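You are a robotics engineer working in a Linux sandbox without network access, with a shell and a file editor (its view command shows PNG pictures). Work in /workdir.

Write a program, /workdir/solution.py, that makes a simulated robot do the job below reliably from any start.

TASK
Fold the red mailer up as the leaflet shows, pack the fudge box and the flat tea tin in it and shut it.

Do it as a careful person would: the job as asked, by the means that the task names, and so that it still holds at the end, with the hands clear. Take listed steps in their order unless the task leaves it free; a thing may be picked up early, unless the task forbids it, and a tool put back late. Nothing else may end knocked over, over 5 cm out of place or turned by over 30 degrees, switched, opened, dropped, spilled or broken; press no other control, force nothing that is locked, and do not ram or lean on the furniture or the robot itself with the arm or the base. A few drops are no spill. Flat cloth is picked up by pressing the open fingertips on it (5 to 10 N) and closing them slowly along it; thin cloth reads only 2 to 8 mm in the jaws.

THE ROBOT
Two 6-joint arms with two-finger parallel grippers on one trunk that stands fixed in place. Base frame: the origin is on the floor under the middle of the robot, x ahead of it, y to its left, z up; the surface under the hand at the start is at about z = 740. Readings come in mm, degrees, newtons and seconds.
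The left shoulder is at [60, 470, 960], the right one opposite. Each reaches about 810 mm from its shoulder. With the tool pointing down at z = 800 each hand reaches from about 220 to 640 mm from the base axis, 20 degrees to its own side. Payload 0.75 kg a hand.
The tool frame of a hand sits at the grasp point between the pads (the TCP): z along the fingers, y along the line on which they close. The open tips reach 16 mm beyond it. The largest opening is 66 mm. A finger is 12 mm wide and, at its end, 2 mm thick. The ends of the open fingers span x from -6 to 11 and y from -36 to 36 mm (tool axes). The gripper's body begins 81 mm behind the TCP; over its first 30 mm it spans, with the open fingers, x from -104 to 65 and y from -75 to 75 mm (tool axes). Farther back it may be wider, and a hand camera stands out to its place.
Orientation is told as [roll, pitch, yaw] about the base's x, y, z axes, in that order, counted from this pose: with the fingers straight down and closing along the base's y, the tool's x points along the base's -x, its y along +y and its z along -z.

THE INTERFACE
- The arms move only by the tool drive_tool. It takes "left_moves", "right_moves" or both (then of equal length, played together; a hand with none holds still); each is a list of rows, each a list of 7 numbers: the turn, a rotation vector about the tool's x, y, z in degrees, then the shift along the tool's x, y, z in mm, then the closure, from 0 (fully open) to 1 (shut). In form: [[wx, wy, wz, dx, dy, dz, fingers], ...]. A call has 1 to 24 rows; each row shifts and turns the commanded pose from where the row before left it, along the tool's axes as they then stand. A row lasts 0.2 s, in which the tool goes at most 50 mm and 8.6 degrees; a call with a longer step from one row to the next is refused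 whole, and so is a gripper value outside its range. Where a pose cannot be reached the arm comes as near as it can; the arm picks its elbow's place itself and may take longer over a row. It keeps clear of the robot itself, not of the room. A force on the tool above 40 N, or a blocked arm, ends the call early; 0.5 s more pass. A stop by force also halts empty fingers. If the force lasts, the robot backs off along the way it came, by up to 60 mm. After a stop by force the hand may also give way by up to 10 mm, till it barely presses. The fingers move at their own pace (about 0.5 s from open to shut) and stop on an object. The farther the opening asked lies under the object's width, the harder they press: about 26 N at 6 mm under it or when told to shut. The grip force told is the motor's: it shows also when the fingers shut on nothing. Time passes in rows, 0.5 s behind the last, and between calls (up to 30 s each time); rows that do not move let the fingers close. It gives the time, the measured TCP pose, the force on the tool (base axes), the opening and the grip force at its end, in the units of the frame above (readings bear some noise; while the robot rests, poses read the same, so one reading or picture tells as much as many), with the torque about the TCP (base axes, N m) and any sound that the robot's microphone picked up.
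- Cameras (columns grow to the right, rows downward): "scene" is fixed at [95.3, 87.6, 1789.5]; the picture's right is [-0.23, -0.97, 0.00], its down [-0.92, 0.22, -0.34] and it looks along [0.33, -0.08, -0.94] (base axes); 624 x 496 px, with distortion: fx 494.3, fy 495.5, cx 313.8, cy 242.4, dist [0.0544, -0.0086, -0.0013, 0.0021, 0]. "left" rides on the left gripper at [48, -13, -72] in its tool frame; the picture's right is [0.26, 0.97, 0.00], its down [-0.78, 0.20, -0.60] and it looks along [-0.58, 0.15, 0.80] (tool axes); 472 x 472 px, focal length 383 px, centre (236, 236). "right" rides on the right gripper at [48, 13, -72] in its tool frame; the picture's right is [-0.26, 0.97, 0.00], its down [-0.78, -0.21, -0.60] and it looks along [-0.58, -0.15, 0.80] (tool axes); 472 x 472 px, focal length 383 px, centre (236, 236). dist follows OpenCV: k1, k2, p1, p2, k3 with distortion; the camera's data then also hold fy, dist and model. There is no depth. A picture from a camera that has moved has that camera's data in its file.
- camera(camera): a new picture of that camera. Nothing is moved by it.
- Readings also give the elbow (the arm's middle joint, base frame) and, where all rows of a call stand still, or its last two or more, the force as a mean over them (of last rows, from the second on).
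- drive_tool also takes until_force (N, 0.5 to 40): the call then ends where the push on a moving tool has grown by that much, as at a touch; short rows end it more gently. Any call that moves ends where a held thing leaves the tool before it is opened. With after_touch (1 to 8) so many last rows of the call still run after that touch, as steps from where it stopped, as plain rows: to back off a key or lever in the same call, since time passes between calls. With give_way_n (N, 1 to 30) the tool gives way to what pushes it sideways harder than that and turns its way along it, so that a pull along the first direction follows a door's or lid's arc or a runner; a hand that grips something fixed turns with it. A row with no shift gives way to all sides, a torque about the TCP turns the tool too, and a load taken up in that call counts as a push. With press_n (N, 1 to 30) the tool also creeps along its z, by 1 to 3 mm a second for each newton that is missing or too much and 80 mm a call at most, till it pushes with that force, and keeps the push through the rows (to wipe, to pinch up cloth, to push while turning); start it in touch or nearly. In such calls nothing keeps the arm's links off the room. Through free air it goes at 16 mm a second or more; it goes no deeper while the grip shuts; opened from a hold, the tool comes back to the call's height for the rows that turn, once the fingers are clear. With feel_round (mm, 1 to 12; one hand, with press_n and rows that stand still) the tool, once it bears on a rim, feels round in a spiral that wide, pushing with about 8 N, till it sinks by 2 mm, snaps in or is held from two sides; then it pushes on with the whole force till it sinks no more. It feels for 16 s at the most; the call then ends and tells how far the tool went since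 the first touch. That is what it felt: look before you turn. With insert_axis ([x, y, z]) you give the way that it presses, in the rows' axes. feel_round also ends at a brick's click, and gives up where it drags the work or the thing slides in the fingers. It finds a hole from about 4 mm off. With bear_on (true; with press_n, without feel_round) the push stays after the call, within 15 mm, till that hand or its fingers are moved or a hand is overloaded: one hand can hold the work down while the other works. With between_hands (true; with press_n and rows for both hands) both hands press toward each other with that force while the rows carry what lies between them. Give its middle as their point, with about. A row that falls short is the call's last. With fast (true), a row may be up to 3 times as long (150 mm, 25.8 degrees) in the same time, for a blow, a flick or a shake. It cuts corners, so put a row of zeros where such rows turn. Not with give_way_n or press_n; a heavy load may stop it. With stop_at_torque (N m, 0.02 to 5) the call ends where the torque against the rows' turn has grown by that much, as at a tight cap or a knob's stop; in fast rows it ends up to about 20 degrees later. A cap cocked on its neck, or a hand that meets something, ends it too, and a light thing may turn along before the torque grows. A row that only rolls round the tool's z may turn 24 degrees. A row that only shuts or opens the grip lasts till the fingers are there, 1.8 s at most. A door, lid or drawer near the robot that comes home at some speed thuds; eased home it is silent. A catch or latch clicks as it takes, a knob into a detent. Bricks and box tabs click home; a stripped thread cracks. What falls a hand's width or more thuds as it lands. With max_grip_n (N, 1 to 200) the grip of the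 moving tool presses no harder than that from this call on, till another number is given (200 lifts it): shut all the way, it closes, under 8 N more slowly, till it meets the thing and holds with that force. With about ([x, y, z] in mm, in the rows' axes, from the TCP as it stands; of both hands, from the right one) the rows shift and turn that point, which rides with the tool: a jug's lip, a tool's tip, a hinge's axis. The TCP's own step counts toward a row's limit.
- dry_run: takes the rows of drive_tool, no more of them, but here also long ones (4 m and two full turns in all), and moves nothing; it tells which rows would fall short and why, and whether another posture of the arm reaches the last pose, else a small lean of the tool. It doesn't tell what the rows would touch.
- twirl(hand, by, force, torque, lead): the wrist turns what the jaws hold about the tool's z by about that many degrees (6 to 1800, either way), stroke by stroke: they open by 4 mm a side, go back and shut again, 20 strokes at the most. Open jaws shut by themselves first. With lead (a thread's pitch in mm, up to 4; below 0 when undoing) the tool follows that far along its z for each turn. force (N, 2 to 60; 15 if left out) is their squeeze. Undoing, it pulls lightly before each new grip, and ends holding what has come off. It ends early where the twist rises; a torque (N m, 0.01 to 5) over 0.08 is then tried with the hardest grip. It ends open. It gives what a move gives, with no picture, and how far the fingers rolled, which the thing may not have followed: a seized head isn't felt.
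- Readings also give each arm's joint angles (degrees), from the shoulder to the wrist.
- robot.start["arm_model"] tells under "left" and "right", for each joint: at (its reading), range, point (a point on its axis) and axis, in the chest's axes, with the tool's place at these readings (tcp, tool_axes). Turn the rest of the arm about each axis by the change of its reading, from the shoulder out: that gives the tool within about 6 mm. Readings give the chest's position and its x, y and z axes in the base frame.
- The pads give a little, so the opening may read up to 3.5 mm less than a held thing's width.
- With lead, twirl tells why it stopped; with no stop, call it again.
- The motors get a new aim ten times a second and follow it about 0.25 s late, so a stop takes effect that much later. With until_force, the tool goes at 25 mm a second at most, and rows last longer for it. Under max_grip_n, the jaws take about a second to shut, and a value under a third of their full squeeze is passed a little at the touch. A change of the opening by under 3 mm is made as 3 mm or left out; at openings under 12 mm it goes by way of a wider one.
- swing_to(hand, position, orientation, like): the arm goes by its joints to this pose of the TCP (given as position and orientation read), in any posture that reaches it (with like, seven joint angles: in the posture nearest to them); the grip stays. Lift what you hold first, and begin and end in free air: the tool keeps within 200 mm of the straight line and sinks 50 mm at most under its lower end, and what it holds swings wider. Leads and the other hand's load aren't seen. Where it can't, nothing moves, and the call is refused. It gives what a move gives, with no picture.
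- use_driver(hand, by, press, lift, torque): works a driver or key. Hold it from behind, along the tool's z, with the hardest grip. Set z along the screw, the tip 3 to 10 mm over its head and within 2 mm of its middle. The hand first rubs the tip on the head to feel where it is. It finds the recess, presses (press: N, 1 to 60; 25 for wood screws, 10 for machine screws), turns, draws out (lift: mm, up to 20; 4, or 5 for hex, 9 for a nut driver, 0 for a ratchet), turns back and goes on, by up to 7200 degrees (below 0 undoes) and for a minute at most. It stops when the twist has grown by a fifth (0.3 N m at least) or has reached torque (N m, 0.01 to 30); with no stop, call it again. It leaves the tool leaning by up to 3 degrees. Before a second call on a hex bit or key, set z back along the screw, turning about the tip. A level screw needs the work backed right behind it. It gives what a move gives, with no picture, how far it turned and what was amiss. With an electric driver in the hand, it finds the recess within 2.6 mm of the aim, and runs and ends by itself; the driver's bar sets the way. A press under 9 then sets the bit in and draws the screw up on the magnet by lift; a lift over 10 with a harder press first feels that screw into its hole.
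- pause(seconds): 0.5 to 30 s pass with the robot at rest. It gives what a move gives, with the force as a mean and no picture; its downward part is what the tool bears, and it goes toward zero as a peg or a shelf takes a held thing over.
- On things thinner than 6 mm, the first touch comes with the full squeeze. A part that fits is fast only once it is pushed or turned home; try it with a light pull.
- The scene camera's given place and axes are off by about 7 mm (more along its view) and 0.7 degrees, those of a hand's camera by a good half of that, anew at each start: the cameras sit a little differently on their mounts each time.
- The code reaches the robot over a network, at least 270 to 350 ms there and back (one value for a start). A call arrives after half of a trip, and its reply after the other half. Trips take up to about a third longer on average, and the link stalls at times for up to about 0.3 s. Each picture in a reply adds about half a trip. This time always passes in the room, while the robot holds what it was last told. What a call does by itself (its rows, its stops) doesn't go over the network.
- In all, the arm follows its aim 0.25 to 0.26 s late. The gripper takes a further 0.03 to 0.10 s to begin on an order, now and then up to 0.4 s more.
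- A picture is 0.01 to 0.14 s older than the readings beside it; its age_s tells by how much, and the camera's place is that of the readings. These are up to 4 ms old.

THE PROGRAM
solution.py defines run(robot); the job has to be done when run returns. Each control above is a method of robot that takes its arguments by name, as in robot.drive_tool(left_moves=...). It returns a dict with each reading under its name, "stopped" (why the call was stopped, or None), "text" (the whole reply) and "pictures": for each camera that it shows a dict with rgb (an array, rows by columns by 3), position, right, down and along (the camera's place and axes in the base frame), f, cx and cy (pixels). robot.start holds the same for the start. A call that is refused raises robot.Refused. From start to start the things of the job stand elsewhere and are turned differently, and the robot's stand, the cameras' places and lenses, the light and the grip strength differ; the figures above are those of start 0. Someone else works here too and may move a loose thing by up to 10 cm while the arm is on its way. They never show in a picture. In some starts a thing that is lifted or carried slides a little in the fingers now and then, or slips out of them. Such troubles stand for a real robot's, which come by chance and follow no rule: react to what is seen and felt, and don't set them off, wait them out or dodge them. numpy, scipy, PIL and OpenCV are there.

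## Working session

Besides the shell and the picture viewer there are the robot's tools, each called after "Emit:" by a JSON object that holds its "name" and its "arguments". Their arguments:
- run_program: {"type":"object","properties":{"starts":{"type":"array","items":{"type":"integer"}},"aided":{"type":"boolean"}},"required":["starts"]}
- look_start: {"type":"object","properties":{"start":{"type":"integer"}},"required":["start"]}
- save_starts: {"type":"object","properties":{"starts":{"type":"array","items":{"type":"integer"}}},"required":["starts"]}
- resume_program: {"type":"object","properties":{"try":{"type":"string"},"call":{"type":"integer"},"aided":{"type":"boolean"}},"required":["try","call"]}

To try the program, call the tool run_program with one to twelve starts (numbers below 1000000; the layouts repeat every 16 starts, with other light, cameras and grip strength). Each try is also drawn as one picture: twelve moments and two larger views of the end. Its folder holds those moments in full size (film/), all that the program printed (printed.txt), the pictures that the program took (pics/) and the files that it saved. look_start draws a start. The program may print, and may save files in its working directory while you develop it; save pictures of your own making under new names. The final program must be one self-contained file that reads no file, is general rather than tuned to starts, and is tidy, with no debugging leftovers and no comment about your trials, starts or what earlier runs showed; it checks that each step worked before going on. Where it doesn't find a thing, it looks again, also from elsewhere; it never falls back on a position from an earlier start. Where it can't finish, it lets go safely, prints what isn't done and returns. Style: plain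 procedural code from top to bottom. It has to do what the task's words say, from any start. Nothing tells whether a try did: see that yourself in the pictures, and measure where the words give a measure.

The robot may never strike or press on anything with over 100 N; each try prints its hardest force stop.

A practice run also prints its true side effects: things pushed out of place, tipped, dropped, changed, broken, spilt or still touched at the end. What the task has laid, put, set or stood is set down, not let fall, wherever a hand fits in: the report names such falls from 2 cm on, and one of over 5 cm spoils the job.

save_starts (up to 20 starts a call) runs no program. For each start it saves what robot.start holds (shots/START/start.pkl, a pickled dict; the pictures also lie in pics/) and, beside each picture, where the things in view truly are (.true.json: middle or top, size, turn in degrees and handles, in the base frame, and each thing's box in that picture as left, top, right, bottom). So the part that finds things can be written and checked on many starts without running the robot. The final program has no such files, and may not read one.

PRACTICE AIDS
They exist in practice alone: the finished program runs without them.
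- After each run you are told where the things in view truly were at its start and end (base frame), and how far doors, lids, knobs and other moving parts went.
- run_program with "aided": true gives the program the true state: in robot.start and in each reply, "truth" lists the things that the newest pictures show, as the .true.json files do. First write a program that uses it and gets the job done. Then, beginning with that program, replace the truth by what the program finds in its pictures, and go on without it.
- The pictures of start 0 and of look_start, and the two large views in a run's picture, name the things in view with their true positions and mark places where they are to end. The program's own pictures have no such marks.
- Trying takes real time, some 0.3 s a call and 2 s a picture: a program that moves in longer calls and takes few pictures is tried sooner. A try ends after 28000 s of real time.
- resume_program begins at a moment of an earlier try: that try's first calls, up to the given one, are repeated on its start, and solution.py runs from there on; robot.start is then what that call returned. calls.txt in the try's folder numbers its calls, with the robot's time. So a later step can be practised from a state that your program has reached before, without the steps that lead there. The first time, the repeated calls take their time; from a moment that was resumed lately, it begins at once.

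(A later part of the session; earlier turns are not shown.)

```bash
cd /workdir; cat src/20_blank.py src/30_model.py
```

```text
# ---------------------------------------------------------------- pictures

def camera_axes(picture):
    u, _, v = np.linalg.svd(np.column_stack([picture["right"], picture["down"], picture["along"]]))
    return u @ v


def look(robot, name):
    """A new picture, with the camera's place and axes as calibrated."""
    picture = dict(robot.camera(camera=name)["pictures"][name], name=name)
    if name == "scene":
        picture["place"], picture["axes"] = STATE.get("scene", (picture["position"], camera_axes(picture)))
    else:
        p, axes = true_pose(name)
        picture.update(place=p + axes @ STATE[name]["lens"], axes=axes @ STATE[name]["view"], joints=read_joints(name))
    return picture


def search(robot, what, find):
    """Looks for a thing with each camera in turn, with the arms out of the way and then from farther in."""
    for posture in (PARKED, PARKED, WATCHING):
        for hand in SIDE:
            if np.abs(STATE[hand]["want"] - posture).max() > 15:
                travel_to(robot, hand, posture, 66.0)
        for camera in ("scene", *SIDE):
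            found = find(look(robot, camera))
            if found is not None:
                return found
    raise Failed(f"the {what} is not to be seen")


def project(picture, points):
    d = (np.asarray(points, float) - picture["place"]) @ picture["axes"]
    depth = np.maximum(d[..., 2], 1.0)
    x, y = d[..., 0] / depth, d[..., 1] / depth
    if "dist" in picture:
        k1, k2, p1, p2, k3 = picture["dist"]
        r = x * x + y * y
        gain = 1 + r * (k1 + r * (k2 + r * k3))
        x, y = x * gain + 2 * p1 * x * y + p2 * (r + 2 * x * x), y * gain + p1 * (r + 2 * y * y) + 2 * p2 * x * y
    return np.stack([picture["cx"] + picture["f"] * x, picture["cy"] + picture.get("fy", picture["f"]) * y], -1)


def sight_lines(picture, pixels):
    """Directions to pixels, in the camera's own axes."""
    if not len(pixels):
        return np.zeros((0, 3))
    matrix = np.array([[picture["f"], 0, picture["cx"]], [0, picture.get("fy", picture["f"]), picture["cy"]], [0, 0, 1]])
    xy = cv2.undistortPoints(np.array(pixels, float).reshape(-1, 1, 2), matrix, np.array(picture.get("dist", np.zeros(5))))
    return np.c_[xy[:, 0], np.ones(len(xy))]


def on_level(place, axes, lines, height):
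    """Where lines of sight meet a level plane, and how far away that is."""
    w = lines @ axes.T
    reach = (height - place[2]) / np.minimum(w[:, 2], -0.05)
    return place + reach[:, None] * w, reach


def sample(image, pixels):
    return map_coordinates(image, [pixels[..., 1], pixels[..., 0]], order=1, mode="nearest")


def redness(rgb):
    """How red each pixel is, whatever the light, and how bright."""
    a = gaussian_filter(rgb.astype(np.float32), (0.7, 0.7, 0))
    return (a[..., 0] - a[..., 1]) / (a.sum(-1) + 30), a.mean(-1)


def mask_edge(mask, shortest, step):
    """Pixels on the border of a mask, with their outward normals."""
    contours, _ = cv2.findContours(mask, cv2.RETR_LIST, cv2.CHAIN_APPROX_NONE)
    points = np.vstack([c[:, 0] for c in contours if len(c) > shortest] + [np.zeros((0, 2))])[::step]
    points = points[np.all((points > 6) & (points < np.array(mask.shape[::-1]) - 7), axis=1)]
    down, right = np.gradient(gaussian_filter(mask.astype(np.float32), 2))
    normals = -np.c_[sample(right, points), sample(down, points)]
    return points, normals / (np.linalg.norm(normals, axis=1)[:, None] + 1e-9)


def sharpen(image, points, normals):
    """Moves edge pixels to where the image falls most steeply along their normals."""
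    t = np.arange(-3, 3.01, 0.25)
    fall = np.maximum(-np.diff(sample(image, points[:, None] + t[:, None] * normals[:, None]), axis=1), 0) ** 2
    return points + normals * ((fall * (t[1:] - 0.125)).sum(1) / (fall.sum(1) + 1e-9))[:, None]


def red_edge(picture, step=3):
    """Lines of sight to where red card borders on the table."""
    rgb = picture["rgb"]
    red, bright = redness(rgb)
    mask = cv2.morphologyEx((red > 0.2).astype(np.uint8), cv2.MORPH_OPEN, np.ones((3, 3)))
    points, normals = mask_edge(mask, 25, step)
    outside = points + (4 if picture["name"] == "scene" else 8) * normals
    good = (sample(bright, outside) > 0.75 * sample(bright, points - 4 * normals)) & (sample(red, outside) < 0.17)
    excess = gaussian_filter(rgb[..., 0].astype(np.float32) - rgb[..., 1], 0.7)
    return sight_lines(picture, sharpen(excess, points[good], normals[good]))


# ---------------------------------------------------------------- the flat blank
# The mailer's own frame has its origin under the middle of the base, x along
# the base's long side and y towards the lid.

CARD = 3.0
HALF_OUTLINE = np.array(
    [(10 * sin(a), -109.8 + 10 * cos(a)) for a in range(0, 91, 18)]
    + [(85, -109.8), (85, -107.5), (108, -105.9), (131.8, -91.8), (131.8, -56), (129, -54.5), (86, -54.5), (86, -53),
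       (146.5, -53), (146.5, -48.5), (153, -48.5), (208.7, -45.6), (208.7, 45.6), (153, 48.5), (146.5, 48.5),
       (146.5, 53), (86, 53), (86, 54.5), (129, 54.5), (131.8, 56), (131.8, 91.8), (108, 105.9), (85, 107.5),
       (85, 109.8), (77.3, 109.8), (77.3, 112), (90, 115.3), (100.8, 122.3), (112.6, 134.4), (125.6, 153.8),
       (125.6, 185.3), (77.3, 202.3), (77.3, 209), (72.2, 209)]
    + [(51.2 + 21 * cos(a), 240 + 21 * sin(a)) for a in range(0, 91, 18)])
OUTLINE = np.vstack([HALF_OUTLINE, HALF_OUTLINE[::-1] * [-1, 1]])


def distance_map():
    """Signed distance from the blank's outline, in quarter millimetre cells."""
    inside = np.zeros((480 * 4, 560 * 4), np.uint8)
    slots = [np.array([(79, -11), (83.8, -11), (83.8, 11), (79, 11)]) * [s, 1] for s in (1, -1)]
    for polygon, value in ((OUTLINE, 1), (slots[0], 0), (slots[1], 0)):
        cv2.fillPoly(inside, [np.round((polygon + [280, 170]) * 64).astype(np.int32)], value, shift=4)
    return (cv2.distanceTransform(1 - inside, cv2.DIST_L2, 0) - cv2.distanceTransform(inside, cv2.DIST_L2, 0)) / 4


OUTLINE_DISTANCE = distance_map()


def to_room(points, box=None):
    x, y, yaw = STATE["box"] if box is None else box
    return np.asarray(points, float) @ rot_z(yaw).T + [x, y, TABLE]


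def to_box(points, box=None):
    x, y, yaw = STATE["box"] if box is None else box
    return (np.asarray(points, float) - [x, y, TABLE]) @ rot_z(yaw)


def outline_misfit(box, place, axes, lines):
    """How far edge points lie off the flat blank's outline, in about pixels."""
    points, reach = on_level(place, axes, lines, TABLE + CARD)
    return sample(OUTLINE_DISTANCE, (to_box(points, box)[:, :2] + [280, 170]) * 4) * 380 / reach


def table_view(picture, height, cell):
    """The picture laid onto a level plane, with the places of its cells; rows run along y, columns along x."""
    x, y = np.meshgrid(np.arange(-150, 950, cell), np.arange(-700, 700, cell))
    pixels = project(picture, np.stack([x, y, np.full(x.shape, height)], -1)).astype(np.float32)
    return cv2.remap(np.ascontiguousarray(picture["rgb"]), pixels[..., 0], pixels[..., 1], cv2.INTER_LINEAR), x, y


def find_blank(picture):
    """Place and turn of the flat blank in a picture, or None."""
    view, x, y = table_view(picture, TABLE + CARD, 4.0)
    red, _ = redness(view)
    wood = (view[..., 0].astype(float) > 1.25 * view[..., 2] + 8) & (red < 0.17)
    evidence = ((red > 0.2) * 1.0 - wood).astype(np.float32)
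    best = (0.0, None)
    for yaw in range(-180, 180, 4):
        shape = np.zeros((141, 141), np.float32)
        cv2.fillPoly(shape, [np.round((OUTLINE @ rot_z(yaw)[:2, :2].T / 4 + 70) * 16).astype(np.int32)], 1, shift=4)
        _, score, _, (column, row) = cv2.minMaxLoc(cv2.matchTemplate(evidence, shape, cv2.TM_CCORR))
        if score / shape.sum() > best[0]:
            best = score / shape.sum(), np.array([x[0, column + 70], y[row + 70, 0], yaw], float)
    if best[0] < 0.45:
        return None
    lines = red_edge(picture, 1)
    return fit(lambda box: outline_misfit(box, picture["place"], picture["axes"], lines), best[1], [20, 20, 10], [2, 0.4])


# ---------------------------------------------------------------- calibration

HAND_CORNERS = np.array([[3, 36, 16], [3, -36, 16], [0, 75, -81], [0, -75, -81], [0, 59, -50], [0, -59, -50],
                         [-104, 25, -85], [-104, -25, -85], [65, 0, -85]])


def own_fingers(pictures):
    """Pixels on the border of the hand's own open fingers, which stay put in all of its pictures, and their area."""
    image = gaussian_filter(np.percentile([p["rgb"][..., 0] for p in pictures], 80, axis=0).astype(np.float32), 0.7)
    mask = cv2.morphologyEx((image < 0.55 * np.median(image[60:300, 150:320])).astype(np.uint8), cv2.MORPH_OPEN,
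                            np.ones((3, 3)))
    points, normals = mask_edge(mask, 300, 3)
    near_tips = points[:, 1] < 330
    return sharpen(-image, points[near_tips], normals[near_tips]), cv2.dilate(mask, np.ones((5, 5))) > 0


def finger_misfit(picture, lens, view, pixels):
    misfit = np.full(len(pixels), 1e3)
    for s in (1, -1):
        corners = np.array([[26, 55.5 * s, -44], [8.1, 34.1 * s, 16], [8.1, 33.1 * s, 16], [-2.1, 33.1 * s, 16],
                            [-20, 38 * s, -44]])
        seen = project(dict(picture, place=lens, axes=view), corners)
        for a, b in zip(seen, seen[1:]):
            off = pixels - a - np.clip((pixels - a) @ (b - a) / ((b - a) @ (b - a)), 0, 1)[:, None] * (b - a)
            signed = np.linalg.norm(off, axis=1) * np.sign(s * (off @ [(b - a)[1], -(b - a)[0]]))
            misfit = np.where(np.abs(signed) < np.abs(misfit), signed, misfit)
    return misfit


def in_free_air(hand, line, floor):
    """Whether a hand stays above `floor`, off the robot's platform and short of the leaflet along a joint path."""
    for q in line:
        p, axes = forward(hand, q)
        corners = p + HAND_CORNERS @ axes.T
        if corners[:, 2].min() < floor or corners[:, 0].max() > 570 or np.any((corners[:, 0] < 215) & (corners[:, 2] < 870)):
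            return False
    return True


def calibration_postures(hand, count):
    """Postures, as unlike each other as can be, from which a hand's camera sees much of the blank."""
    dice, postures = np.random.default_rng(0), []
    for _ in range(4000):
        target = to_room([dice.uniform(-90, 90), dice.uniform(-30, 130), 0])
        out, lean = unit((target - shoulder(hand)) * [1, 1, 0]), dice.uniform(0, 55)
        axes = frame(rot_z(dice.uniform(-70, 70)) @ out * sin(lean) - cos(lean) * UP, rot_z(dice.uniform(-100, 100)) @ -out)
        gaze = axes @ STATE[hand]["view"] @ unit([0, -0.2, 1])
        q = inverse(hand, target - gaze * dice.uniform(250, 380) - axes @ STATE[hand]["lens"], axes)
        if gaze[2] < -0.78 and within_limits(q, 8) and q[4] > 15 and abs(q[3]) < 80 and q[2] > 40 and in_free_air(hand, [q], 820):
            postures.append(q)
    chosen, scale = postures[:1], np.array([10, 12, 15, 25, 15, 60])
    while len(chosen) < count:
        chosen.append(max(postures, key=lambda q: min(np.linalg.norm((q - c) / scale) for c in chosen)))
    order = [STATE[hand]["want"]]
    while chosen:
        chosen.sort(key=lambda q: -np.abs(q - order[-1]).max())
        q = chosen.pop()
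        if in_free_air(hand, joint_line(hand, order[-1], q), 790):
            order.append(q)
    return order[1:]


def fit_calibration(scene, views, box):
    """Joint offsets, camera mounts and the blank's place that make all pictures agree; and the misfit left."""
    edges = {hand: [red_edge(p, 8) for p in views[hand]] for hand in SIDE}
    fingers = {hand: own_fingers(views[hand]) for hand in SIDE}
    scene_lines = red_edge(scene, 2)
    scene_lines = scene_lines[np.abs(outline_misfit(box, scene["place"], scene["axes"], scene_lines)) < 3]
    spread = np.r_[np.tile([0.7, 0.4, 0.4, 3, 2, 3, 6, 6, 6, 0.4, 0.4, 0.4], 2), 7, 7, 12, 0.8, 0.8, 0.8, 50, 50, 10]

    def unpack(x):
        arms = {hand: dict(offset=v[:6], lens=STATE[hand]["lens"] + v[6:9], view=turn(v[9:]) @ STATE[hand]["view"],
                           fingers=fingers[hand][1]) for hand, v in zip(SIDE, x[:24].reshape(2, 12))}
        return arms, (scene["place"] + x[24:27], turn(x[27:30]) @ scene["axes"]), box + x[30:]

    def misfits(x):
        arms, camera, blank = unpack(x)
        parts = [2 * outline_misfit(blank, *camera, scene_lines)]
        for hand, arm in arms.items():
            parts.append(finger_misfit(views[hand][0], arm["lens"], arm["view"], fingers[hand][0]))
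            for picture, lines in zip(views[hand], edges[hand]):
                p, axes = forward(hand, picture["joints"] + arm["offset"])
                parts.append(outline_misfit(blank, p + axes @ arm["lens"], axes @ arm["view"], lines))
        return parts

    x = fit(lambda x: np.concatenate(misfits(x)), np.zeros(len(spread)), spread, [15, 6, 2, 0.7], 6)
    return unpack(x), [np.median(np.abs(part)) for part in misfits(x) if len(part) > 15]


def calibrate(robot):
    """Uses the flat blank as a target to find where the joints and cameras truly are."""
    for _ in range(4):
        STATE["box"] = search(robot, "flat mailer", find_blank)
        scene, views = look(robot, "scene"), {hand: [] for hand in SIDE}
        for hand in SIDE:
            for q in calibration_postures(hand, 7):
                swing_joints(robot, {hand: [q]}, gap=66.0)
                views[hand].append(look(robot, hand))
            swing_joints(robot, {hand: [PARKED]})
        box = search(robot, "flat mailer", find_blank)
        say_plain("blank", STATE["box"], box)
        if np.abs(wrap(STATE["box"] - box)).max() < 1.5:
            (arms, camera, box), misfit = fit_calibration(scene, views, box)
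            say_plain("misfit", np.round(misfit, 2))
            if np.percentile(misfit, 80) < 1.3:
                STATE.update(scene=camera, box=box)
                for hand in SIDE:
                    STATE[hand].update(arms[hand], want=STATE[hand]["want"] + arms[hand]["offset"])
                return
    raise Failed("the hands' pictures of the flat mailer do not agree with each other")


# ---------------------------------------------------------------- the mailer's panels

END = {"left": -1, "right": 1}  # the end of the base, along its x, that each hand works on


def mirrored(half):
    return half + [(-x, y) for x, y in half[::-1]]


def panel_table():
    """For each panel: the panel that it hangs on, the way out from that, the crease's place and the outline."""
    ear = [(85, 54.5), (129, 54.5), (131.8, 56), (131.8, 91.8), (108, 105.9), (85, 107.5)]
    wing = [(77.3, 112), (90, 115.3), (100.8, 122.3), (112.6, 134.4), (125.6, 153.8), (125.6, 185.3), (77.3, 202.3)]
    tuck = [(72.2, 209)] + [(51.2 + 21 * cos(a), 240 + 21 * sin(a)) for a in (0, 30, 60, 90)]
    table = {"base": (None, (0, 0), 0, mirrored([(88, -51.5), (88, 51.5)])),
             "front": ("base", (0, -1), 51.5, mirrored([(85, -51.5), (85, -109.8)])),
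             "back": ("base", (0, 1), 51.5, mirrored([(85, 51.5), (85, 110)])),
             "lid": ("back", (0, 1), 110, mirrored([(77.3, 110), (77.3, 209)])),
             "tuck": ("lid", (0, 1), 209, mirrored(tuck))}
    for side, s in END.items():
        for name, parent, outline in (
                ("front ear", "front", [(x, -y) for x, y in ear]), ("back ear", "back", ear), ("wing", "lid", wing),
                ("outer", "base", [(88, -53), (146.5, -53), (146.5, 53), (88, 53)]),
                ("top", side + " outer", [(146.5, -48.5), (153, -48.5), (153, 48.5), (146.5, 48.5)]),
                ("inner", side + " top", [(153, -48.5), (208.7, -45.6), (208.7, 45.6), (153, 48.5)])):
            table[f"{side} {name}"] = parent, (s, 0), outline[0][0], [(s * x, y) for x, y in outline]
    return {name: (parent, np.array([*out, 0.0]), crease, np.array([(x, y, CARD / 2) for x, y in outline]))
            for name, (parent, out, crease, outline) in table.items()}


PANELS = panel_table()


def panel_poses(folds):
    """Axes and origin that take each panel from the flat blank to where the folds put it."""
    poses = {"base": (np.eye(3), np.zeros(3))}
    for name, (parent, out, crease, _) in list(PANELS.items())[1:]:
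        angle, pivot = folds.get(name, 0.0), out * crease + UP * CARD / 2
        bend = rot_x(out[1] * angle) if out[1] else rot_y(-out[0] * angle)
        axes, origin = poses[parent]
        poses[name] = axes @ bend, origin + axes @ (pivot - bend @ pivot)
    return poses
```

```bash
cd /workdir; cat src/35_survey.py src/40_acts.py
```

```text
def slab(name):
    """A panel as a solid: its bounding planes (normal and place), which of them are red, and points along its edges."""
    _, out, _, outline = PANELS[name]
    creases = [-out] + [way for parent, way, _, _ in PANELS.values() if parent == name]
    planes, red, edges = [[0, 0, 1, CARD], [0, 0, -1, 0]], [True, True], []
    for a, b in zip(outline, np.roll(outline, 1, 0)):
        normal = unit(np.cross(b - a, UP))
        normal *= np.sign(normal @ (a - outline.mean(0)))
        planes.append([*normal, normal @ a])
        red.append(any(normal @ way > 0.999 for way in creases))
        count = int(np.linalg.norm(b - a) / 7) + 1
        edges += [[a + k * (b - a) + face * CARD * UP, unit(b - a)]
                  for k in (np.arange(count) + 0.5) / count for face in (-0.5, 0.5)]
    return np.array(planes), np.array(red), np.array(edges)


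SLABS = {name: slab(name) for name in PANELS}
FOLDS = list(PANELS)[1:]


def room_poses(box, folds):
    return {name: (rot_z(box[2]) @ axes, to_room(origin, box)) for name, (axes, origin) in panel_poses(folds).items()}


def trace(place, rays, poses, behind=None):
    """For rays from a camera: how near the first panel is that they meet (0 for none), and whether it is red there."""
    near, red = (np.zeros(len(rays)), np.zeros(len(rays), bool)) if behind is None else map(np.copy, behind)
    for name, (axes, origin) in poses.items():
        planes, painted, _ = SLABS[name]
        normals = planes[:, :3] @ axes.T
        gaps = planes[:, 3] + normals @ (origin - place)
        nearness = (normals / gaps[:, None]).astype(np.float32) @ rays.T.astype(np.float32)
        entry = nearness[gaps < 0].min(0)
        hit = np.flatnonzero((entry > near) & (entry > nearness[gaps > 0].max(0)))
        near[hit], red[hit] = entry[hit], painted[gaps < 0][nearness[:, hit][gaps < 0].argmin(0)]
    return near, red


def rays_through(picture, pixels):
    return sight_lines(picture, pixels) @ picture["axes"].T


def weigh_colours(picture):
    """Adds to a picture its redness, where it is dark grey like the arms, and how much each pixel speaks for card."""
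    rgb = gaussian_filter(picture["rgb"].astype(np.float32), (0.7, 0.7, 0))
    red, bright = redness(picture["rgb"])
    grey = rgb[..., 0] < 1.25 * rgb[..., 2] + 8
    arm = (bright < np.where(grey, 0.6, 0.3) * np.median(bright[~grey])) & (red < 0.2)
    if picture["name"] in SIDE:
        arm |= STATE[picture["name"]]["fingers"]
    picture.update(red=red, arm=arm.astype(np.float32), card=np.clip((red - 0.2) / 0.06, -1, 1) * ~grey * ~arm)


def search_place(scene, box, folds, reach=160, turns=range(-40, 41, 4)):
    """The place and turn, near the given ones, where the mailer covers the most red and the least wood."""
    cells = np.stack(np.meshgrid(*[np.arange(-300 - reach, 301 + reach, 4.0)] * 2), -1)
    points = np.dstack([cells + box[:2], np.full(cells.shape[:2], TABLE + CARD)])
    view = sample(scene["card"], project(scene, points)).astype(np.float32)
    rays = points[reach // 4:-reach // 4, reach // 4:-reach // 4].reshape(-1, 3) - scene["place"]
    found = []
    for change in turns:
        shape = trace(scene["place"], rays, room_poses(box + change * UP, folds))[1].reshape(151, 151)
        _, score, _, corner = cv2.minMaxLoc(cv2.matchTemplate(view, shape.astype(np.float32), cv2.TM_CCORR))
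        found.append((score, *(4 * np.array(corner) - reach), change))
    return box + max(found)[1:]


def hangs_on(name, others):
    return name is not None and (name in others or hangs_on(PANELS[name][0], others))


def search_fold(pictures, box, folds, name):
    """The folds with one panel, or a whole side wall, at the angle that fits the pictures best."""
    options = [{name: a} for a in range(-30, {"lid": 91, "tuck": 121}.get(name, 151), 3)]
    if name.endswith("outer"):
        options = [{name: a, name.replace("outer", "top"): b, name.replace("outer", "inner"): b}
                   for a in range(0, 91, 10) for b in range(0, 91, 6)]
    moving = [other for other in FOLDS if hangs_on(other, [name])]
    poses = room_poses(box, folds)
    options = [{}] + options
    tried = [{other: pose for other, pose in room_poses(box, {**folds, **option}).items() if other in moving} for option in options]
    corners = np.array([np.vstack([PANELS[other][3] @ axes.T + origin for other, (axes, origin) in t.items()]) for t in tried])
    scores = np.where(corners[..., 2].min(1) < TABLE - 6, -np.inf, 0.0)
    for picture in pictures:
        step, seen = 1 if picture["name"] == "scene" else 2, project(picture, corners).reshape(-1, 2)
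        low, high = np.clip([seen.min(0), seen.max(0)], 0, np.array(picture["card"].shape[::-1]) - 1).astype(int)
        pixels = np.mgrid[low[0]:high[0] + 1:step, low[1]:high[1] + 1:step].reshape(2, -1).T
        rays, card = rays_through(picture, pixels), picture["card"][pixels[:, 1], pixels[:, 0]]
        rest = trace(picture["place"], rays, {other: pose for other, pose in poses.items() if other not in moving})
        for k in np.flatnonzero(np.isfinite(scores)):
            scores[k] += card[trace(picture["place"], rays, tried[k], rest)[1]].sum()
    scores += [25 * (not option) + 10 * (not any(option.values())) for option in options]
    return {**folds, **options[np.argmax(scores)]}


def edge_points(poses):
    return np.vstack([SLABS[name][2] @ axes.T + [origin, np.zeros(3)] for name, (axes, origin) in poses.items()])


def match_edges(picture, poses, reach):
    """Edge points of the model where red should end in a picture, their normals, and where it does end (or nan)."""
    points, ways = edge_points(poses).transpose(1, 0, 2)
    pixels = project(picture, points)
    along = project(picture, points + ways) - pixels
    normals = along[:, ::-1] * [1, -1] / np.linalg.norm(along, axis=1)[:, None]
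    (near, red), (near_too, red_too) = [trace(picture["place"], rays_through(picture, pixels + side * 0.3 * normals), poses)
                                        for side in (-1, 1)]
    depth = (points - picture["place"]) @ picture["axes"][:, 2]
    framed = np.all((pixels > 3) & (pixels < np.array(picture["red"].shape[::-1]) - 4), axis=1)
    chosen = np.flatnonzero((red != red_too) & (np.maximum(near, near_too) * (depth - 6) < 1) & framed
                            & (sample(picture["arm"], pixels) < 0.5))
    pixels, normals = pixels[chosen], normals[chosen] * np.where(red[chosen], 1, -1)[:, None]
    t = np.arange(-reach - 2, reach + 2.1, 0.5)
    lines = pixels[:, None] + t[:, None] * normals[:, None]
    red, arm = np.minimum(sample(picture["red"], lines), 0.36), sample(picture["arm"], lines)
    fall = (red[:, 1:-7] - red[:, 7:-1]) * (red[:, 1:-7] > 0.2) * (np.maximum(arm[:, 8:], arm[:, 4:-4]) < 0.5)
    best = np.argmax(fall * (1 - 0.5 * (t[4:-4] / reach) ** 2), axis=1)
    found = sharpen(picture["red"], lines[np.arange(len(best)), best + 4], normals)
    return chosen, normals, np.where(fall[np.arange(len(best)), best] > 0.06, (found * normals).sum(1), np.nan)


def fit_mailer(pictures, box, folds, rounds, leeway):
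    """Brings the model's edges onto those in the pictures; a hand's camera may turn a little for it.

    Gives the pictures as turned, the mailer's place, its folds, and the share of the edges that agree."""
    start = np.r_[box, [folds.get(name, 0.0) for name in FOLDS], np.zeros(3 * len(pictures))]
    lying = {name for name, (axes, origin) in panel_poses(folds).items() if (PANELS[name][3] @ axes[2] + origin[2]).max() < 8}
    spread = np.r_[10, 10, 5, [leeway / (8 if name in lying | STATE["locked"] else 1) for name in FOLDS],
                   np.repeat([0.01 if picture["name"] == "scene" else 0.3 for picture in pictures], 3)]

    def unpack(x):
        turns = x[3 + len(FOLDS):].reshape(-1, 3)
        return room_poses(x[:3], dict(zip(FOLDS, x[3:]))), [dict(p, axes=p["axes"] @ turn(v)) for p, v in zip(pictures, turns)]

    def misfit(x):
        poses, views = unpack(x)
        points = edge_points(poses)[:, 0]
        return np.concatenate([(project(view, points[chosen]) * normals).sum(1) - found
                               for view, (chosen, normals, found) in zip(views, matches)])

    x = start
    for reach in rounds:
        poses, views = unpack(x)
        matches = [match_edges(view, poses, max(2, reach / 2) if view["name"] == "scene" else reach) for view in views]
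        x = fit(lambda x: np.nan_to_num(misfit(x)), start, spread, [reach / 5], 2, x)
    say_fit(views=unpack(x)[1], poses=unpack(x)[0], matches=matches, x=x)
    return unpack(x)[1], x[:3], dict(zip(FOLDS, x[3:])), np.mean(np.abs(misfit(x)) < 1.5)


def measure(pictures, box, folds, names):
    """The mailer's place and folds, and how well they agree with the pictures; it looks farther while they agree ill."""
    for picture in pictures:
        weigh_colours(picture)
    best = box, folds, 0.0
    for moved, doubted in ((False, names), (True, names), (True, FOLDS), (True, FOLDS)):
        place, angles = best[:2] if doubted is FOLDS and best[2] > 0.45 else (box, folds)
        if moved:
            place = search_place(pictures[0], box, angles)
        views, place = fit_mailer(pictures, place, angles, [14, 9, 6], 0.1)[:2]
        views, place, angles, agreement = fit_mailer(views, place, angles, [9, 6, 4, 3], 4.0)
        for _ in range(2):
            before = angles
            for name in doubted:
                if name not in STATE["locked"] and not name.endswith(("top", "inner")):
                    angles = search_fold(views, place, angles, name)
            if angles == before:
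                break
            views, place, angles, agreement = fit_mailer(views, place, angles, [9, 6, 4, 3], 4.0)
        best = max(best, (place, angles, agreement), key=lambda found: found[2])
        if best[2] > (0.62 if moved else 0.76):
            break
    return best


def survey(robot, hands, names=()):
    """Measures the mailer in new pictures; the named folds may be far from what is expected."""
    pictures = [look(robot, name) for name in ("scene", *hands)]
    box, folds, agreement = measure(pictures, STATE["box"], STATE["folds"], names)
    if agreement < 0.6:
        raise Failed("the mailer does not look as it should")
    STATE["box"] = box
    STATE["folds"].update(folds)


# ---------------------------------------------------------------- working on the mailer

def along_box(v):
    return rot_z(STATE["box"][2]) @ np.array(v, float)


def tool(fingers, x):
    """Tool axes from directions in the mailer's frame."""
    return frame(along_box(fingers), along_box(x))


def own(hand, v):
    """A point or direction that is told for the right hand, mirrored for the left."""
    return np.array(v, float) * [END[hand], 1, 1]


def leaning(hand, tilt, toward, roll):
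    """Axes of a tool whose top leans to the heading `toward` and whose x has the heading `roll`.

    Headings count from the hand's own end of the mailer (0) to the lid (90)."""
    if hand == "left":
        toward, roll = 180 - toward, 180 - roll
    return rot_z(STATE["box"][2] + toward) @ rot_y(tilt) @ rot_z(roll - toward - 180) @ TOOL_DOWN


def spot(point, axes, at=TIP, gap=None, push=(0, 0, 0)):
    """A station in the mailer's frame."""
    return station(to_room(point), axes, at, gap, along_box(push))


def shifted(goal, by=(0, 0, 0), back=0.0, **changes):
    """A station without its push, moved in the mailer's frame and drawn back along the fingers."""
    return dict(goal, **{"point": goal["point"] + along_box(by) - back * goal["axes"][:, 2], "push": np.zeros(3), **changes})


def here(hand):
    return station(true_point(hand), wanted_pose(hand)[1])


def tip_place(hand, at=TIP):
    return to_box(true_point(hand, at))


def bent(name, angle):
    """The folds with one panel at an angle; an inner wall shares its angle with the narrow wall top."""
    if name.endswith("inner"):
        top = np.interp(angle, [0, 105], [0, 90])
        return {**STATE["folds"], name: angle - top, name.replace("inner", "top"): top}
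    return {**STATE["folds"], name: angle}


def crease(name, folds):
    """A panel's crease at its middle, the way out along the panel, and the way that its inner face looks."""
    _, out, place, _ = PANELS[name]
    axes, origin = panel_poses(folds)[name]
    return origin + axes @ (out * place + UP * CARD / 2), axes @ out, axes @ UP


def go_aloft(robot, hand):
    swing_joints(robot, {hand: [np.r_[ALOFT, STATE[hand]["want"][3:]]]}, rest=0)


def travel_to(robot, hand, q, gap=None):
    """Takes a free hand to a posture; the wrist turns high up at the side."""
    now = STATE[hand]["want"]
    postures = [np.r_[ALOFT, now[3:]], np.r_[ALOFT, q[3:]], q]
    if q[4] * now[4] < 0:
        middle = np.r_[ALOFT, (now[3:] + q[3:]) / 2]
        middle[4] = 25 * np.sign(now[4])
        swing_joints(robot, {hand: [postures.pop(0), middle]}, rest=0)
        swing_to(robot, hand, np.r_[middle[:4], 25 * np.sign(q[4]), middle[5]])
    swing_joints(robot, {hand: postures}, gap=gap)
    if np.linalg.norm(lag(hand)) > 12:
        say("resync", hand)
        swing_to(robot, hand, q)


def travel(robot, hand, goal, near=(0, 0, 0, 0, 60, 0)):
    """Takes a free hand to a station, in the posture nearest to `near`."""
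    q = inverse(hand, goal["point"] - goal["axes"] @ goal["at"], goal["axes"], near)
    if not within_limits(q):
        raise Failed(f"the {hand} arm cannot reach {np.round(goal['point'])}")
    travel_to(robot, hand, q, goal["gap"])


def watch(robot, hands, *names):
    """Brings free hands to where they see the mailer from the side, and measures it; the named folds may be far off."""
    for hand in hands:
        if np.abs(STATE[hand]["want"] - WATCHING).max() > 0.1:
            travel_to(robot, hand, WATCHING, 66.0)
    survey(robot, hands, names)


def lies_at(place, within):
    return np.all(np.abs((STATE["box"] - place) * [1, 1, 0] + wrap(STATE["box"][2] - place[2]) * UP) < within)


def check_hold(robot, holder, *names):
    """Looks whether the mailer is still where the holding hand went for it."""
    before = STATE["box"]
    watch(robot, [OTHER[holder]], *names)
    if not lies_at(before, [14, 14, 8]):
        raise Failed("the mailer has moved")


def check_grip(hand, what):
    if not 1.0 < opening(hand) < 5:
        raise Failed(f"the {hand} hand has missed the {what}")


def leading_corner(axes, way=-UP):
    """The corner of the shut fingertips that comes first when they move along `way` in the mailer's frame."""
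    return TIP + [5, 1.5, 0] * np.clip(5 * along_box(way) @ axes, -1, 1)


def finger_tip(axes, side, gap):
    """The inner edge of the tip of that open finger which lies towards `side`."""
    return TIP + [0, np.sign(axes[:, 1] @ along_box(side)) * gap / 2, 0]


def hold_down(robot, hand, place, lean, push=(0, 0, -14), above=(0, 0, 90)):
    axes = leaning(hand, *lean)
    goal = spot(own(hand, place), axes, leading_corner(axes), gap=0.0)
    travel(robot, hand, shifted(goal, own(hand, above)))
    move(robot, {hand: [shifted(goal, 12 * UP)]}, step=15, rest=0)
    move(robot, {hand: [goal, dict(goal, push=along_box(own(hand, push)))]}, step=4)
    return goal


def lift_off(robot, hands, by=70.0):
    goals = {hand: here(hand) for hand in hands}
    move(robot, {hand: [goal] for hand, goal in goals.items()}, rest=0)
    move(robot, {hand: [shifted(goal, k * UP) for k in (8, by)] for hand, goal in goals.items()}, step=15)


def prise_up(robot, hand, name, length, beside, x, force):
    """Butts an upright fingertip against the edge of a flat panel and lets friction take the panel up."""
    pivot, out, _ = crease(name, bent(name, 0))
    axes = tool(-UP - 0.14 * out, x)
    at = finger_tip(axes, out, 44)
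    edge = (pivot + beside + out * length) * [1, 1, 0]
    travel(robot, hand, spot(edge + 6 * out + 70 * UP, axes, at, 44.0))
    move(robot, {hand: [spot(edge + 6 * out + 8 * UP, axes, at)]}, step=15, rest=0)
    move(robot, {hand: [spot(edge + 5 * out, axes, at, push=-7 * UP)]}, step=3)
    say("table", hand, at)
    move(robot, {hand: [spot(edge, axes, at, push=-force * out - 3 * UP)]}, step=2)
    say("edge", hand, at)
    beside = beside + out * np.clip((tip_place(hand, at) - edge) @ out, -4, 1)
    route = []
    for angle in np.linspace(0, 95, 12)[1:]:
        pivot, way, face = crease(name, bent(name, angle))
        route.append(spot(pivot + beside + way * length - face, axes, at, push=-force * cos(angle) * out - 5 * sin(angle) * UP))
    move(robot, {hand: route}, step=7, rest=0)
    say("top", hand, at)
    move(robot, {hand: [spot(pivot + beside + way * (length + 16), axes, at)]}, step=6)


def let_go(robot, hand, gap=30.0):
    p, axes = wanted_pose(hand)
    goal = station(p + axes @ TIP, axes)
    move(robot, {hand: [goal, dict(goal, gap=gap)]}, step=3, rest=2)
    move(robot, {hand: [shifted(goal, 30 * UP, 50)]}, step=10, rest=0)
```

```bash
cd /workdir; cat src/45_place.py src/50_walls.py src/55_ears.py src/60_rolls.py
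```

```text
# ---------------------------------------------------------------- bringing the mailer into place

BLANK_PLACE = np.array([333.0, 10, -77])
TRAY_PLACE = np.array([380.0, 0, -90])
BLANK_MIDDLE = np.array([0.0, 40, CARD])
PRESS_SPOTS = np.array([(s * x, y, CARD) for s in (1, -1) for x, y in (
    (118, 15), (65, -28), (35, -80), (65, 80), (55, 135), (20, 150), (55, 180), (20, 15))])


def shove_routes(spots, goal):
    """The ways of two fingertips that first shift the blank and then turn it about its middle."""
    box, middle = STATE["box"], to_room(BLANK_MIDDLE, goal)
    change = wrap(goal[2] - box[2])
    poses = [(to_room(BLANK_MIDDLE), box[2])] + [(middle, box[2] + k * change) for k in np.linspace(0, 1, int(abs(change) / 6) + 2)]
    return {hand: np.array([centre + rot_z(yaw) @ (point - BLANK_MIDDLE) for centre, yaw in poses]) for hand, point in spots.items()}


def shove_merit(spots, goal):
    """How well two fingertips keep apart, within easy reach, and clear of the robot's platform and the leaflet."""
    routes = shove_routes(spots, goal)
    both = np.vstack(list(routes.values()))
    reach = max(np.linalg.norm((points - shoulder(hand))[:, :2], axis=1).max() for hand, points in routes.items())
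    return min((routes["left"] - routes["right"])[:, 1].min() - 90, 4 * (both[:, 0].min() - 250), 4 * (485 - both[:, 0].max()),
               3 * (610 - reach))


def drag(robot, paths):
    """Follows paths bit by bit; a fingertip that is pushed ahead digs in, so it presses less as its load grows."""
    eased = {hand: 0.0 for hand in paths}
    for first in range(0, len(paths["left"]), 2):
        for hand in paths:
            eased[hand] = np.clip(eased[hand] + 0.25 * (np.linalg.norm(force_on(hand)) - 19), 0, 8)
        follow(robot, {hand: [(q, gap, push + eased[hand] * UP) for q, gap, push in path[first:first + 2]]
                       for hand, path in paths.items()}, rest=0)
        say(f"drag {eased['left']:.1f} {eased['right']:.1f}", SIDE)


def shove(robot, goal):
    """Presses two fingertips on the flat card and slides it to a new place and turn."""
    spots = max(({"left": a, "right": b} for a in PRESS_SPOTS for b in PRESS_SPOTS), key=lambda pair: shove_merit(pair, goal))
    routes, before = {}, STATE["box"]
    for hand, points in shove_routes(spots, goal).items():
        axes = frame([-0.1, -0.45 * SIDE[hand], -1], [-1, 0, 0])
        drags = np.diff(points, axis=0, prepend=points[:1])
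        routes[hand] = [station(point, axes, leading_corner(axes), 0.0, 5 * drag / (np.linalg.norm(drag) + 2) - 8 * UP)
                        for point, drag in zip(points, drags)]
        travel(robot, hand, shifted(routes[hand][0], 80 * UP))
    move(robot, {hand: [shifted(routes[hand][0], 12 * UP)] for hand in SIDE}, step=15, rest=0)
    move(robot, {hand: [shifted(routes[hand][0]), routes[hand][0]] for hand in SIDE}, step=4)
    survey(robot, [])
    if lies_at(before, [14, 14, 8]):
        paths = plan(routes, step=10)
        try:
            drag(robot, paths)
            STATE["box"] = goal
        except Failed:
            print("The flat mailer has stuck on its way.")
    say("shoved", SIDE)
    lift_off(robot, SIDE, 80)
    watch(robot, SIDE)


def carried(goal, box):
    """A station as it would be with the mailer at another place and turn."""
    return dict(goal, point=to_room(to_box(goal["point"]), box), axes=rot_z(box[2] - STATE["box"][2]) @ goal["axes"])


def carry(robot, goal):
    """Takes the mailer by its front wall and slides it to a new place and turn."""
    hand = "left" if STATE["box"][1] > 30 else "right"
    pivot, up, _ = crease("front", STATE["folds"])
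    grip = spot(pivot + own(hand, [32, 0, 0]) + 41 * up, leaning(hand, 12, -40, 180), gap=26.0)
    travel(robot, hand, shifted(grip, 70 * UP))
    move(robot, {hand: [grip, dict(grip, gap=0.0)]}, step=7, rest=3)
    say("grip", hand)
    check_grip(hand, "front wall")
    grip = carried(grip, goal)
    move(robot, {hand: [dict(grip, gap=0.0)]}, step=8, swing=3, rest=2)
    STATE["box"] = goal
    move(robot, {hand: [grip, shifted(grip, 70 * UP)]}, step=8, rest=0)
    say("carried", hand)
    watch(robot, SIDE)


def bring_to(robot, place, within):
    for _ in range(8):
        if lies_at(place, within):
            return
        change = wrap(place[2] - STATE["box"][2])
        yaw = STATE["box"][2] + change / np.ceil(abs(change) / 80 + 0.01)
        if STATE["folds"]["front"] > 50:
            carry(robot, place)
        else:
            shove(robot, np.r_[(to_room(BLANK_MIDDLE, place) - rot_z(yaw) @ BLANK_MIDDLE)[:2], wrap(yaw)])
    raise Failed("the mailer cannot be slid into place")


def place_tray(robot):
    bring_to(robot, TRAY_PLACE, [12, 17, 4])


# ---------------------------------------------------------------- front and back wall

# For wall angles of 0, 30, 60, 90, 120, 140 and 160: the ear's angle, and the fingers' slant within the ear's plane.
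WALL_ANGLES = [0, 30, 60, 90, 120, 140, 160]
EAR_GRIPS = {"front": ([45, 40, 25, 0, -12, -24, -34], [0, 15, 32, 45, 45, 42, 37], -1, [0, 0, 0, 90, 50, -50]),
             "back": ([45, 40, 25, 0, -20, -30, -35], [0, 15, 28, 30, 30, 28, 24], 1, [0, 0, 0, -110, -50, 150])}


def ear_grip(wall, angle, ear=None, gap=None, down=0.0):
    """The right hand on a wall's right ear, close to the ear's crease."""
    ears, slants, flip, _ = EAR_GRIPS[wall]
    slant, name = np.interp(angle, WALL_ANGLES, slants), f"right {wall} ear"
    folds = {wall: angle, name: np.interp(angle, WALL_ANGLES, ears) if ear is None else ear}
    (pivot, up, _), out = crease(wall, folds), crease(name, folds)[1]
    axes = tool(-out * cos(slant) - up * sin(slant), flip * (out * sin(slant) - up * cos(slant)))
    return spot(pivot + [85, 0, 0] + 42 * up + 11 * out, axes, gap=gap, push=-down * UP)


def raise_wall(robot, wall, top=150.0):
    """Takes a wall by its ear and bends it far enough over that it springs back to about upright."""
    name, folds = f"right {wall} ear", STATE["folds"]
    bring_to(robot, BLANK_PLACE, [8, 14, 6])
    hold = hold_down(robot, "left", [25, -4, CARD], (22, -2, 180))
    say("hold", "left")
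    check_hold(robot, "left")
    for tries in range(4):
        if folds[wall] > 25 or folds[name] > 35:
            break
        if tries == 3:
            raise Failed(f"the {name} does not come up")
        prise_up(robot, "right", name, 46.8, 67 * PANELS[wall][1] + [0, 3, 0], [0, -1, 0], 12)
        folds[name] = 45.0
        lift_off(robot, ["right"], 50)
        check_hold(robot, "left", name)
    start, middle = max(folds[wall], 0.0), max(folds[wall], 60.0)
    grip = ear_grip(wall, start, folds[name], 17.0)
    travel(robot, "right", shifted(grip, 50 * UP, 55), EAR_GRIPS[wall][3])
    move(robot, {"right": [shifted(grip, back=55)]}, step=12, rest=0)
    move(robot, {"right": [grip]}, step=6)
    say("around", "right")
    move(robot, {"right": [dict(grip, gap=0.0)]}, step=2, rest=3)
    say(f"grip {opening('right')}", "right")
    check_grip("right", name)
    move(robot, {"right": [ear_grip(wall, a, down=a / 12) for a in np.linspace(start, middle, 11)[1:]]}, step=5)
    folds.update({wall: 60, name: 25})
    say("60", "right")
    lift_off(robot, ["left"], 14)
    outside = shifted(hold, [-160, 0, 0])
    move(robot, {"left": [shifted(outside, 14 * UP)]}, step=20, rest=0)
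    move(robot, {"left": [outside, dict(outside, push=-9 * UP)]}, step=4)
    say("outside", "left")
    move(robot, {"right": [ear_grip(wall, a, down=np.interp(a, [120, top], [5, 10])) for a in np.linspace(middle, top, 16)[1:]]},
         step=5, rest=3)
    dwell(robot, 12)
    folds.update({wall: top, name: -25})
    say("over", SIDE)
    move(robot, {"right": [ear_grip(wall, a, down=4) for a in np.linspace(top, 98, 8)[1:]]}, step=6)
    folds.update({wall: 85, name: 3})
    say("back", "right")
    grip = ear_grip(wall, 90, gap=24.0)
    move(robot, {"right": [grip, shifted(grip, back=70)]}, step=8, rest=0)
    move(robot, {"right": [shifted(grip, [40, 0, 70], 70)]}, step=15, rest=0)
    lift_off(robot, ["left"])
    watch(robot, SIDE, wall, name)
    return folds[wall] > 81


# ---------------------------------------------------------------- ears

# Rows of an ear's angle and the tool's lean at it.
EAR_LEANS = {"front": [(-30, 50, -6, 35), (30, 50, -12, 35), (75, 50, -9, 46), (120, 49, -1, 62), (158, 49, 7, 77)],
             "back": [(-30, 48, 30, 146), (30, 46, 19, 128), (75, 46, 4, 110), (120, 47, -8, 93), (158, 48, -18, 77)]}


def lean_at(table, angle):
    columns = np.array(table, float).T
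    return [np.interp(angle, columns[0], column) for column in columns[1:]]


def ear_push(hand, wall, angle, force=0.0):
    """The shut fingertips low on the outside of an ear, where they cannot bend its wall back."""
    name = f"{hand} {wall} ear"
    _, out, face = crease(name, {wall: 90, name: angle})
    axes = leaning(hand, *lean_at(EAR_LEANS[wall], angle))
    clear = CARD / 2 + np.abs(along_box(face) @ axes) @ [5, 1.5, 0]
    point = own(hand, [85, 52.5 * PANELS[wall][1][1], np.interp(angle, [30, 158], [14, 9.5])]) + 36 * out - clear * face
    return spot(point, axes, gap=0.0, push=force * face)


def fold_ear(robot, hand, wall, top=158.0):
    """Pushes an ear round until it nearly lies along its wall, so that it springs back to about square."""
    name = f"{hand} {wall} ear"
    start = ear_push(hand, wall, -30)
    travel(robot, hand, shifted(start, 20 * UP, 70), [0, 0, 0, -90, -50, -40])
    move(robot, {hand: [start]}, step=10, rest=0)
    STATE["folds"][name] = top
    move(robot, {hand: [ear_push(hand, wall, a, np.interp(a, [0, 90], [0, 3])) for a in np.linspace(-30, top, 21)[1:]]},
         step=7, rest=2)
    say(f"{wall} {top}", hand)
    back = [ear_push(hand, wall, a) for a in np.linspace(top, 72, 8)[1:]]
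    STATE["folds"][name] = 87.0
    move(robot, {hand: back + [shifted(back[-1], back=90)]}, step=12, swing=8, rest=0)


def fold_ears(robot, hand):
    names = {wall: f"{hand} {wall} ear" for wall in ("front", "back")}
    place_tray(robot)
    hold_down(robot, OTHER[hand], [30, -6, CARD], (16, -30, 90))
    say("hold", OTHER[hand])
    check_hold(robot, OTHER[hand])
    for wall, name in names.items():
        if STATE["folds"][name] < 72:
            fold_ear(robot, hand, wall)
    lift_off(robot, [OTHER[hand]], 90)
    watch(robot, SIDE, *names.values())
    return all(STATE["folds"][name] >= 72 for name in names.values())


# ---------------------------------------------------------------- the double side walls

def side_parts(hand):
    return [f"{hand} {part}" for part in ("outer", "top", "inner")]


def on_inner_wall(hand, outer, inner, radius):
    """A point on the outside of an inner wall, and the way that the wall folds there."""
    name = f"{hand} inner"
    pivot, way, face = crease(name, {**bent(name, inner), f"{hand} outer": outer})
    return pivot + radius * way - face * CARD / 2, face


def lift_side(robot, hand):
    """Prises an inner wall off the table and, by its root, stands the outer wall up."""
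    name, folds = f"{hand} inner", STATE["folds"]
    for tries in range(4):
        if sum(folds[part] for part in side_parts(hand)) > 25:
            break
        if tries == 3:
            raise Failed(f"the {name} wall does not come up")
        prise_up(robot, hand, name, 55.7, [0, -30, 0], [0, 1, 0], 9)
        folds.update(zip(side_parts(hand), (5, 20, 20)))
        say("prised", hand)
        lift_off(robot, [hand], 50)
        check_hold(robot, OTHER[hand], *side_parts(hand))
        say("seen")
    axes, route = leaning(hand, 50, -5, 45), []
    for outer, inner in zip(np.linspace(2, 83, 11), np.linspace(46, 52, 11)):
        point, face = on_inner_wall(hand, outer, inner, 12)
        route.append(spot(point + [0, -10, 0], axes, leading_corner(axes, face), 0.0, face * outer / 30))
    travel(robot, hand, shifted(route[0], own(hand, [60, 0, 30]), 30), [0, 0, 0, -90, -50, -40])
    move(robot, {hand: [shifted(route[0], own(hand, [50, 0, 0])), shifted(route[0])]}, step=7, rest=0)
    say("under", hand, route[0]["at"])
    move(robot, {hand: route[1:4]}, step=7, rest=0)
    say("lifting", hand, route[0]["at"])
    move(robot, {hand: route[4:]}, step=7)
    say("lifted", hand)
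    folds.update({f"{hand} outer": 40, f"{hand} top": 33, name: 4})
    move(robot, {hand: [shifted(goal) for goal in route[:2:-1]] + [shifted(route[3], back=70)]}, step=10)


def grip_front(robot, hand):
    """Holds the mailer down by its front wall, with the wall upright."""
    axes = leaning(hand, 24, 0, 180)
    pivot, up, _ = crease("front", STATE["folds"])
    grip = spot(pivot + own(hand, [42, 0, 0]) + 40 * up, axes, gap=36.0)
    travel(robot, hand, shifted(grip, 70 * UP))
    STATE["folds"]["front"] = 90.0
    upright = spot(pivot + own(hand, [42, 0, 40]), axes, gap=0.0)
    move(robot, {hand: [grip, upright]}, step=7, rest=3)
    check_grip(hand, "front wall")
    move(robot, {hand: [dict(upright, push=-10 * UP)]})


def straighten_back(robot, hand):
    """Draws the back wall upright by a folded ear, so that an inner wall can pass it."""
    name, route = f"{hand} back ear", []
    for angle in (STATE["folds"]["back"], 93):
        folds = {"back": angle, name: 88}
        (pivot, up, _), out = crease("back", folds), crease(name, folds)[1]
        route.append(spot(pivot + own(hand, [85, 0, 0]) + 30 * up + 34 * out, leaning(hand, angle - 60, -88, 90), gap=0.0))
    travel(robot, hand, shifted(route[0], back=70, gap=30.0))
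    move(robot, {hand: [dict(route[0], gap=30.0), route[0]]}, step=7, rest=3)
    check_grip(hand, name)
    STATE["folds"]["back"] = 93.0
    move(robot, {hand: [route[1], dict(route[1], push=-10 * UP)]}, step=4, swing=4)
    say("straight", hand)
    let_go(robot, hand)
    STATE["folds"]["back"] = 85.0
    watch(robot, SIDE, "back")


# The way of the inner fingertip over a side wall. Columns: its distance from the mailer's middle and its height, the
# tool's lean outward and to the front, the push inward and downward, and the opening. Bearing close to the crease, the
# fingertip draws the narrow wall top along, which would else leave the whole fold to the inner wall's crease.
ROLL_WAY = [(160, 52, 15, 8, 0, 0, 17.5), (136, 53, 15, 8, 1, 0, 17.5), (113.5, 66, 20, 5, 1, 0, 17.5),
            (97, 70.5, 24, 2, 1, 0, 17.5), (84, 71, 27, 1, 3, 1, 17.5), (77.5, 66.5, 27, 1, 4, 5, 17.5),
            (74.5, 60, 27, 1, 3, 6, 17.5), (74.5, 54, 27, 1, 1, 6, 17.5), (74.5, 47, 20, 4, 0, 6, 17.5),
            (69, 33, 8, 10, 0, 2, 23.0), (65, 16, 0, 16, 0, 0, 25.0), (84.5, 16, 0, 16, 0, 0, 0.0)]


def astride(hand, x, z, outward, frontward, inward, down, gap):
    lean = rot_x(frontward) @ rot_y(END[hand] * outward)
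    axes = tool(lean @ -UP, lean @ [0, 1, 0])
    return spot(own(hand, [x, max(-6 - 0.35 * z, -24), z]), axes, finger_tip(axes, own(hand, [-1, 0, 0]), gap), gap,
                own(hand, [-inward, 0, -down]))


def pinch_side(robot, hand):
    """Wipes an inner wall down with the open jaws, pinches it against the outer one and lets go again."""
    route = [astride(hand, *row) for row in ROLL_WAY]
    travel(robot, hand, shifted(route[0], back=40))
    move(robot, {hand: route[:2]}, step=8, rest=0)
    say("at", hand, route[0]["at"])
    for k, goal in enumerate(route[2:]):
        move(robot, {hand: [goal]}, step=4)
        say(f"roll {k + 2} gap {opening(hand)}", hand, goal["at"])
        if lag(hand)[2] > 18:
            move(robot, {hand: [shifted(here(hand)), shifted(route[4], 25 * UP, gap=30.0)]}, rest=0)
            raise Failed(f"the {hand} inner wall does not go down")
    squeeze(robot, hand, 0.0)
    say(f"shut {opening(hand)}", hand)
    limit_grip(robot, hand, 7)
    say(f"light {opening(hand)} {STATE['reply'][hand + '_grasp_force']}", hand)
    for z, down in ((14, 5), (11, 10), (9, 13)):
        move(robot, {hand: [astride(hand, 84.5, z, 0, 16, 0, down, 0.0)]}, step=1.5, rest=2)
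        say(f"slide {opening(hand)} {STATE['reply'][hand + '_grasp_force']}", hand)
    limit_grip(robot, hand)
    move(robot, {hand: [astride(hand, 72, z, 0, 16, 0, 0, 26.0) for z in (15, 78)]}, step=8, rest=0)


def press_top(robot, hand):
    """Presses with the edge of the shut fingertips across a side wall's top, so that its tab goes home."""
    top = spot(own(hand, [81, -6, 62]), leaning(hand, 18, -95, 55), gap=0.0)
    move(robot, {hand: [shifted(top, 20 * UP), shifted(top, 10 * UP)]}, step=8, swing=8, rest=0)
    say("above", hand)
    move(robot, {hand: [top, dict(top, push=-13 * UP)]}, step=4, rest=2)
    say("pressed", hand)
    move(robot, {hand: [shifted(top), shifted(top, 60 * UP)]}, step=10, rest=0)


def roll_side(robot, hand):
    """Stands a side wall up and rolls its inner wall in, until the tab clicks into its slot."""
    folds, holder, names = STATE["folds"], OTHER[hand], side_parts(hand)
    place_tray(robot)
    if folds["back"] < 84 and folds[f"{holder} outer"] < 20:
        straighten_back(robot, holder)
    grip_front(robot, holder)
    say("hold", holder)
    check_hold(robot, holder)
    if folds[names[0]] < 25:
        lift_side(robot, hand)
        check_hold(robot, holder, *names)
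        if folds[names[0]] < 25:
            raise Failed(f"the {hand} side wall has not come up")
    clicks = STATE["clicks"]
    pinch_side(robot, hand)
    press_top(robot, hand)
    folds.update(zip(names, (90, 92, 88)), back=89)
    say("rolled", hand)
    let_go(robot, holder)
    watch(robot, SIDE, *names)
    if STATE["clicks"] == clicks or folds[names[0]] < 80:
        return False
    held = {"front": 90.0, "back": 90.0, f"{hand} front ear": 90.0, f"{hand} back ear": 90.0, **dict(zip(names, (89.5, 93.0, 86.0)))}
    folds.update(held)
    STATE["locked"].update(held)
    return True
```

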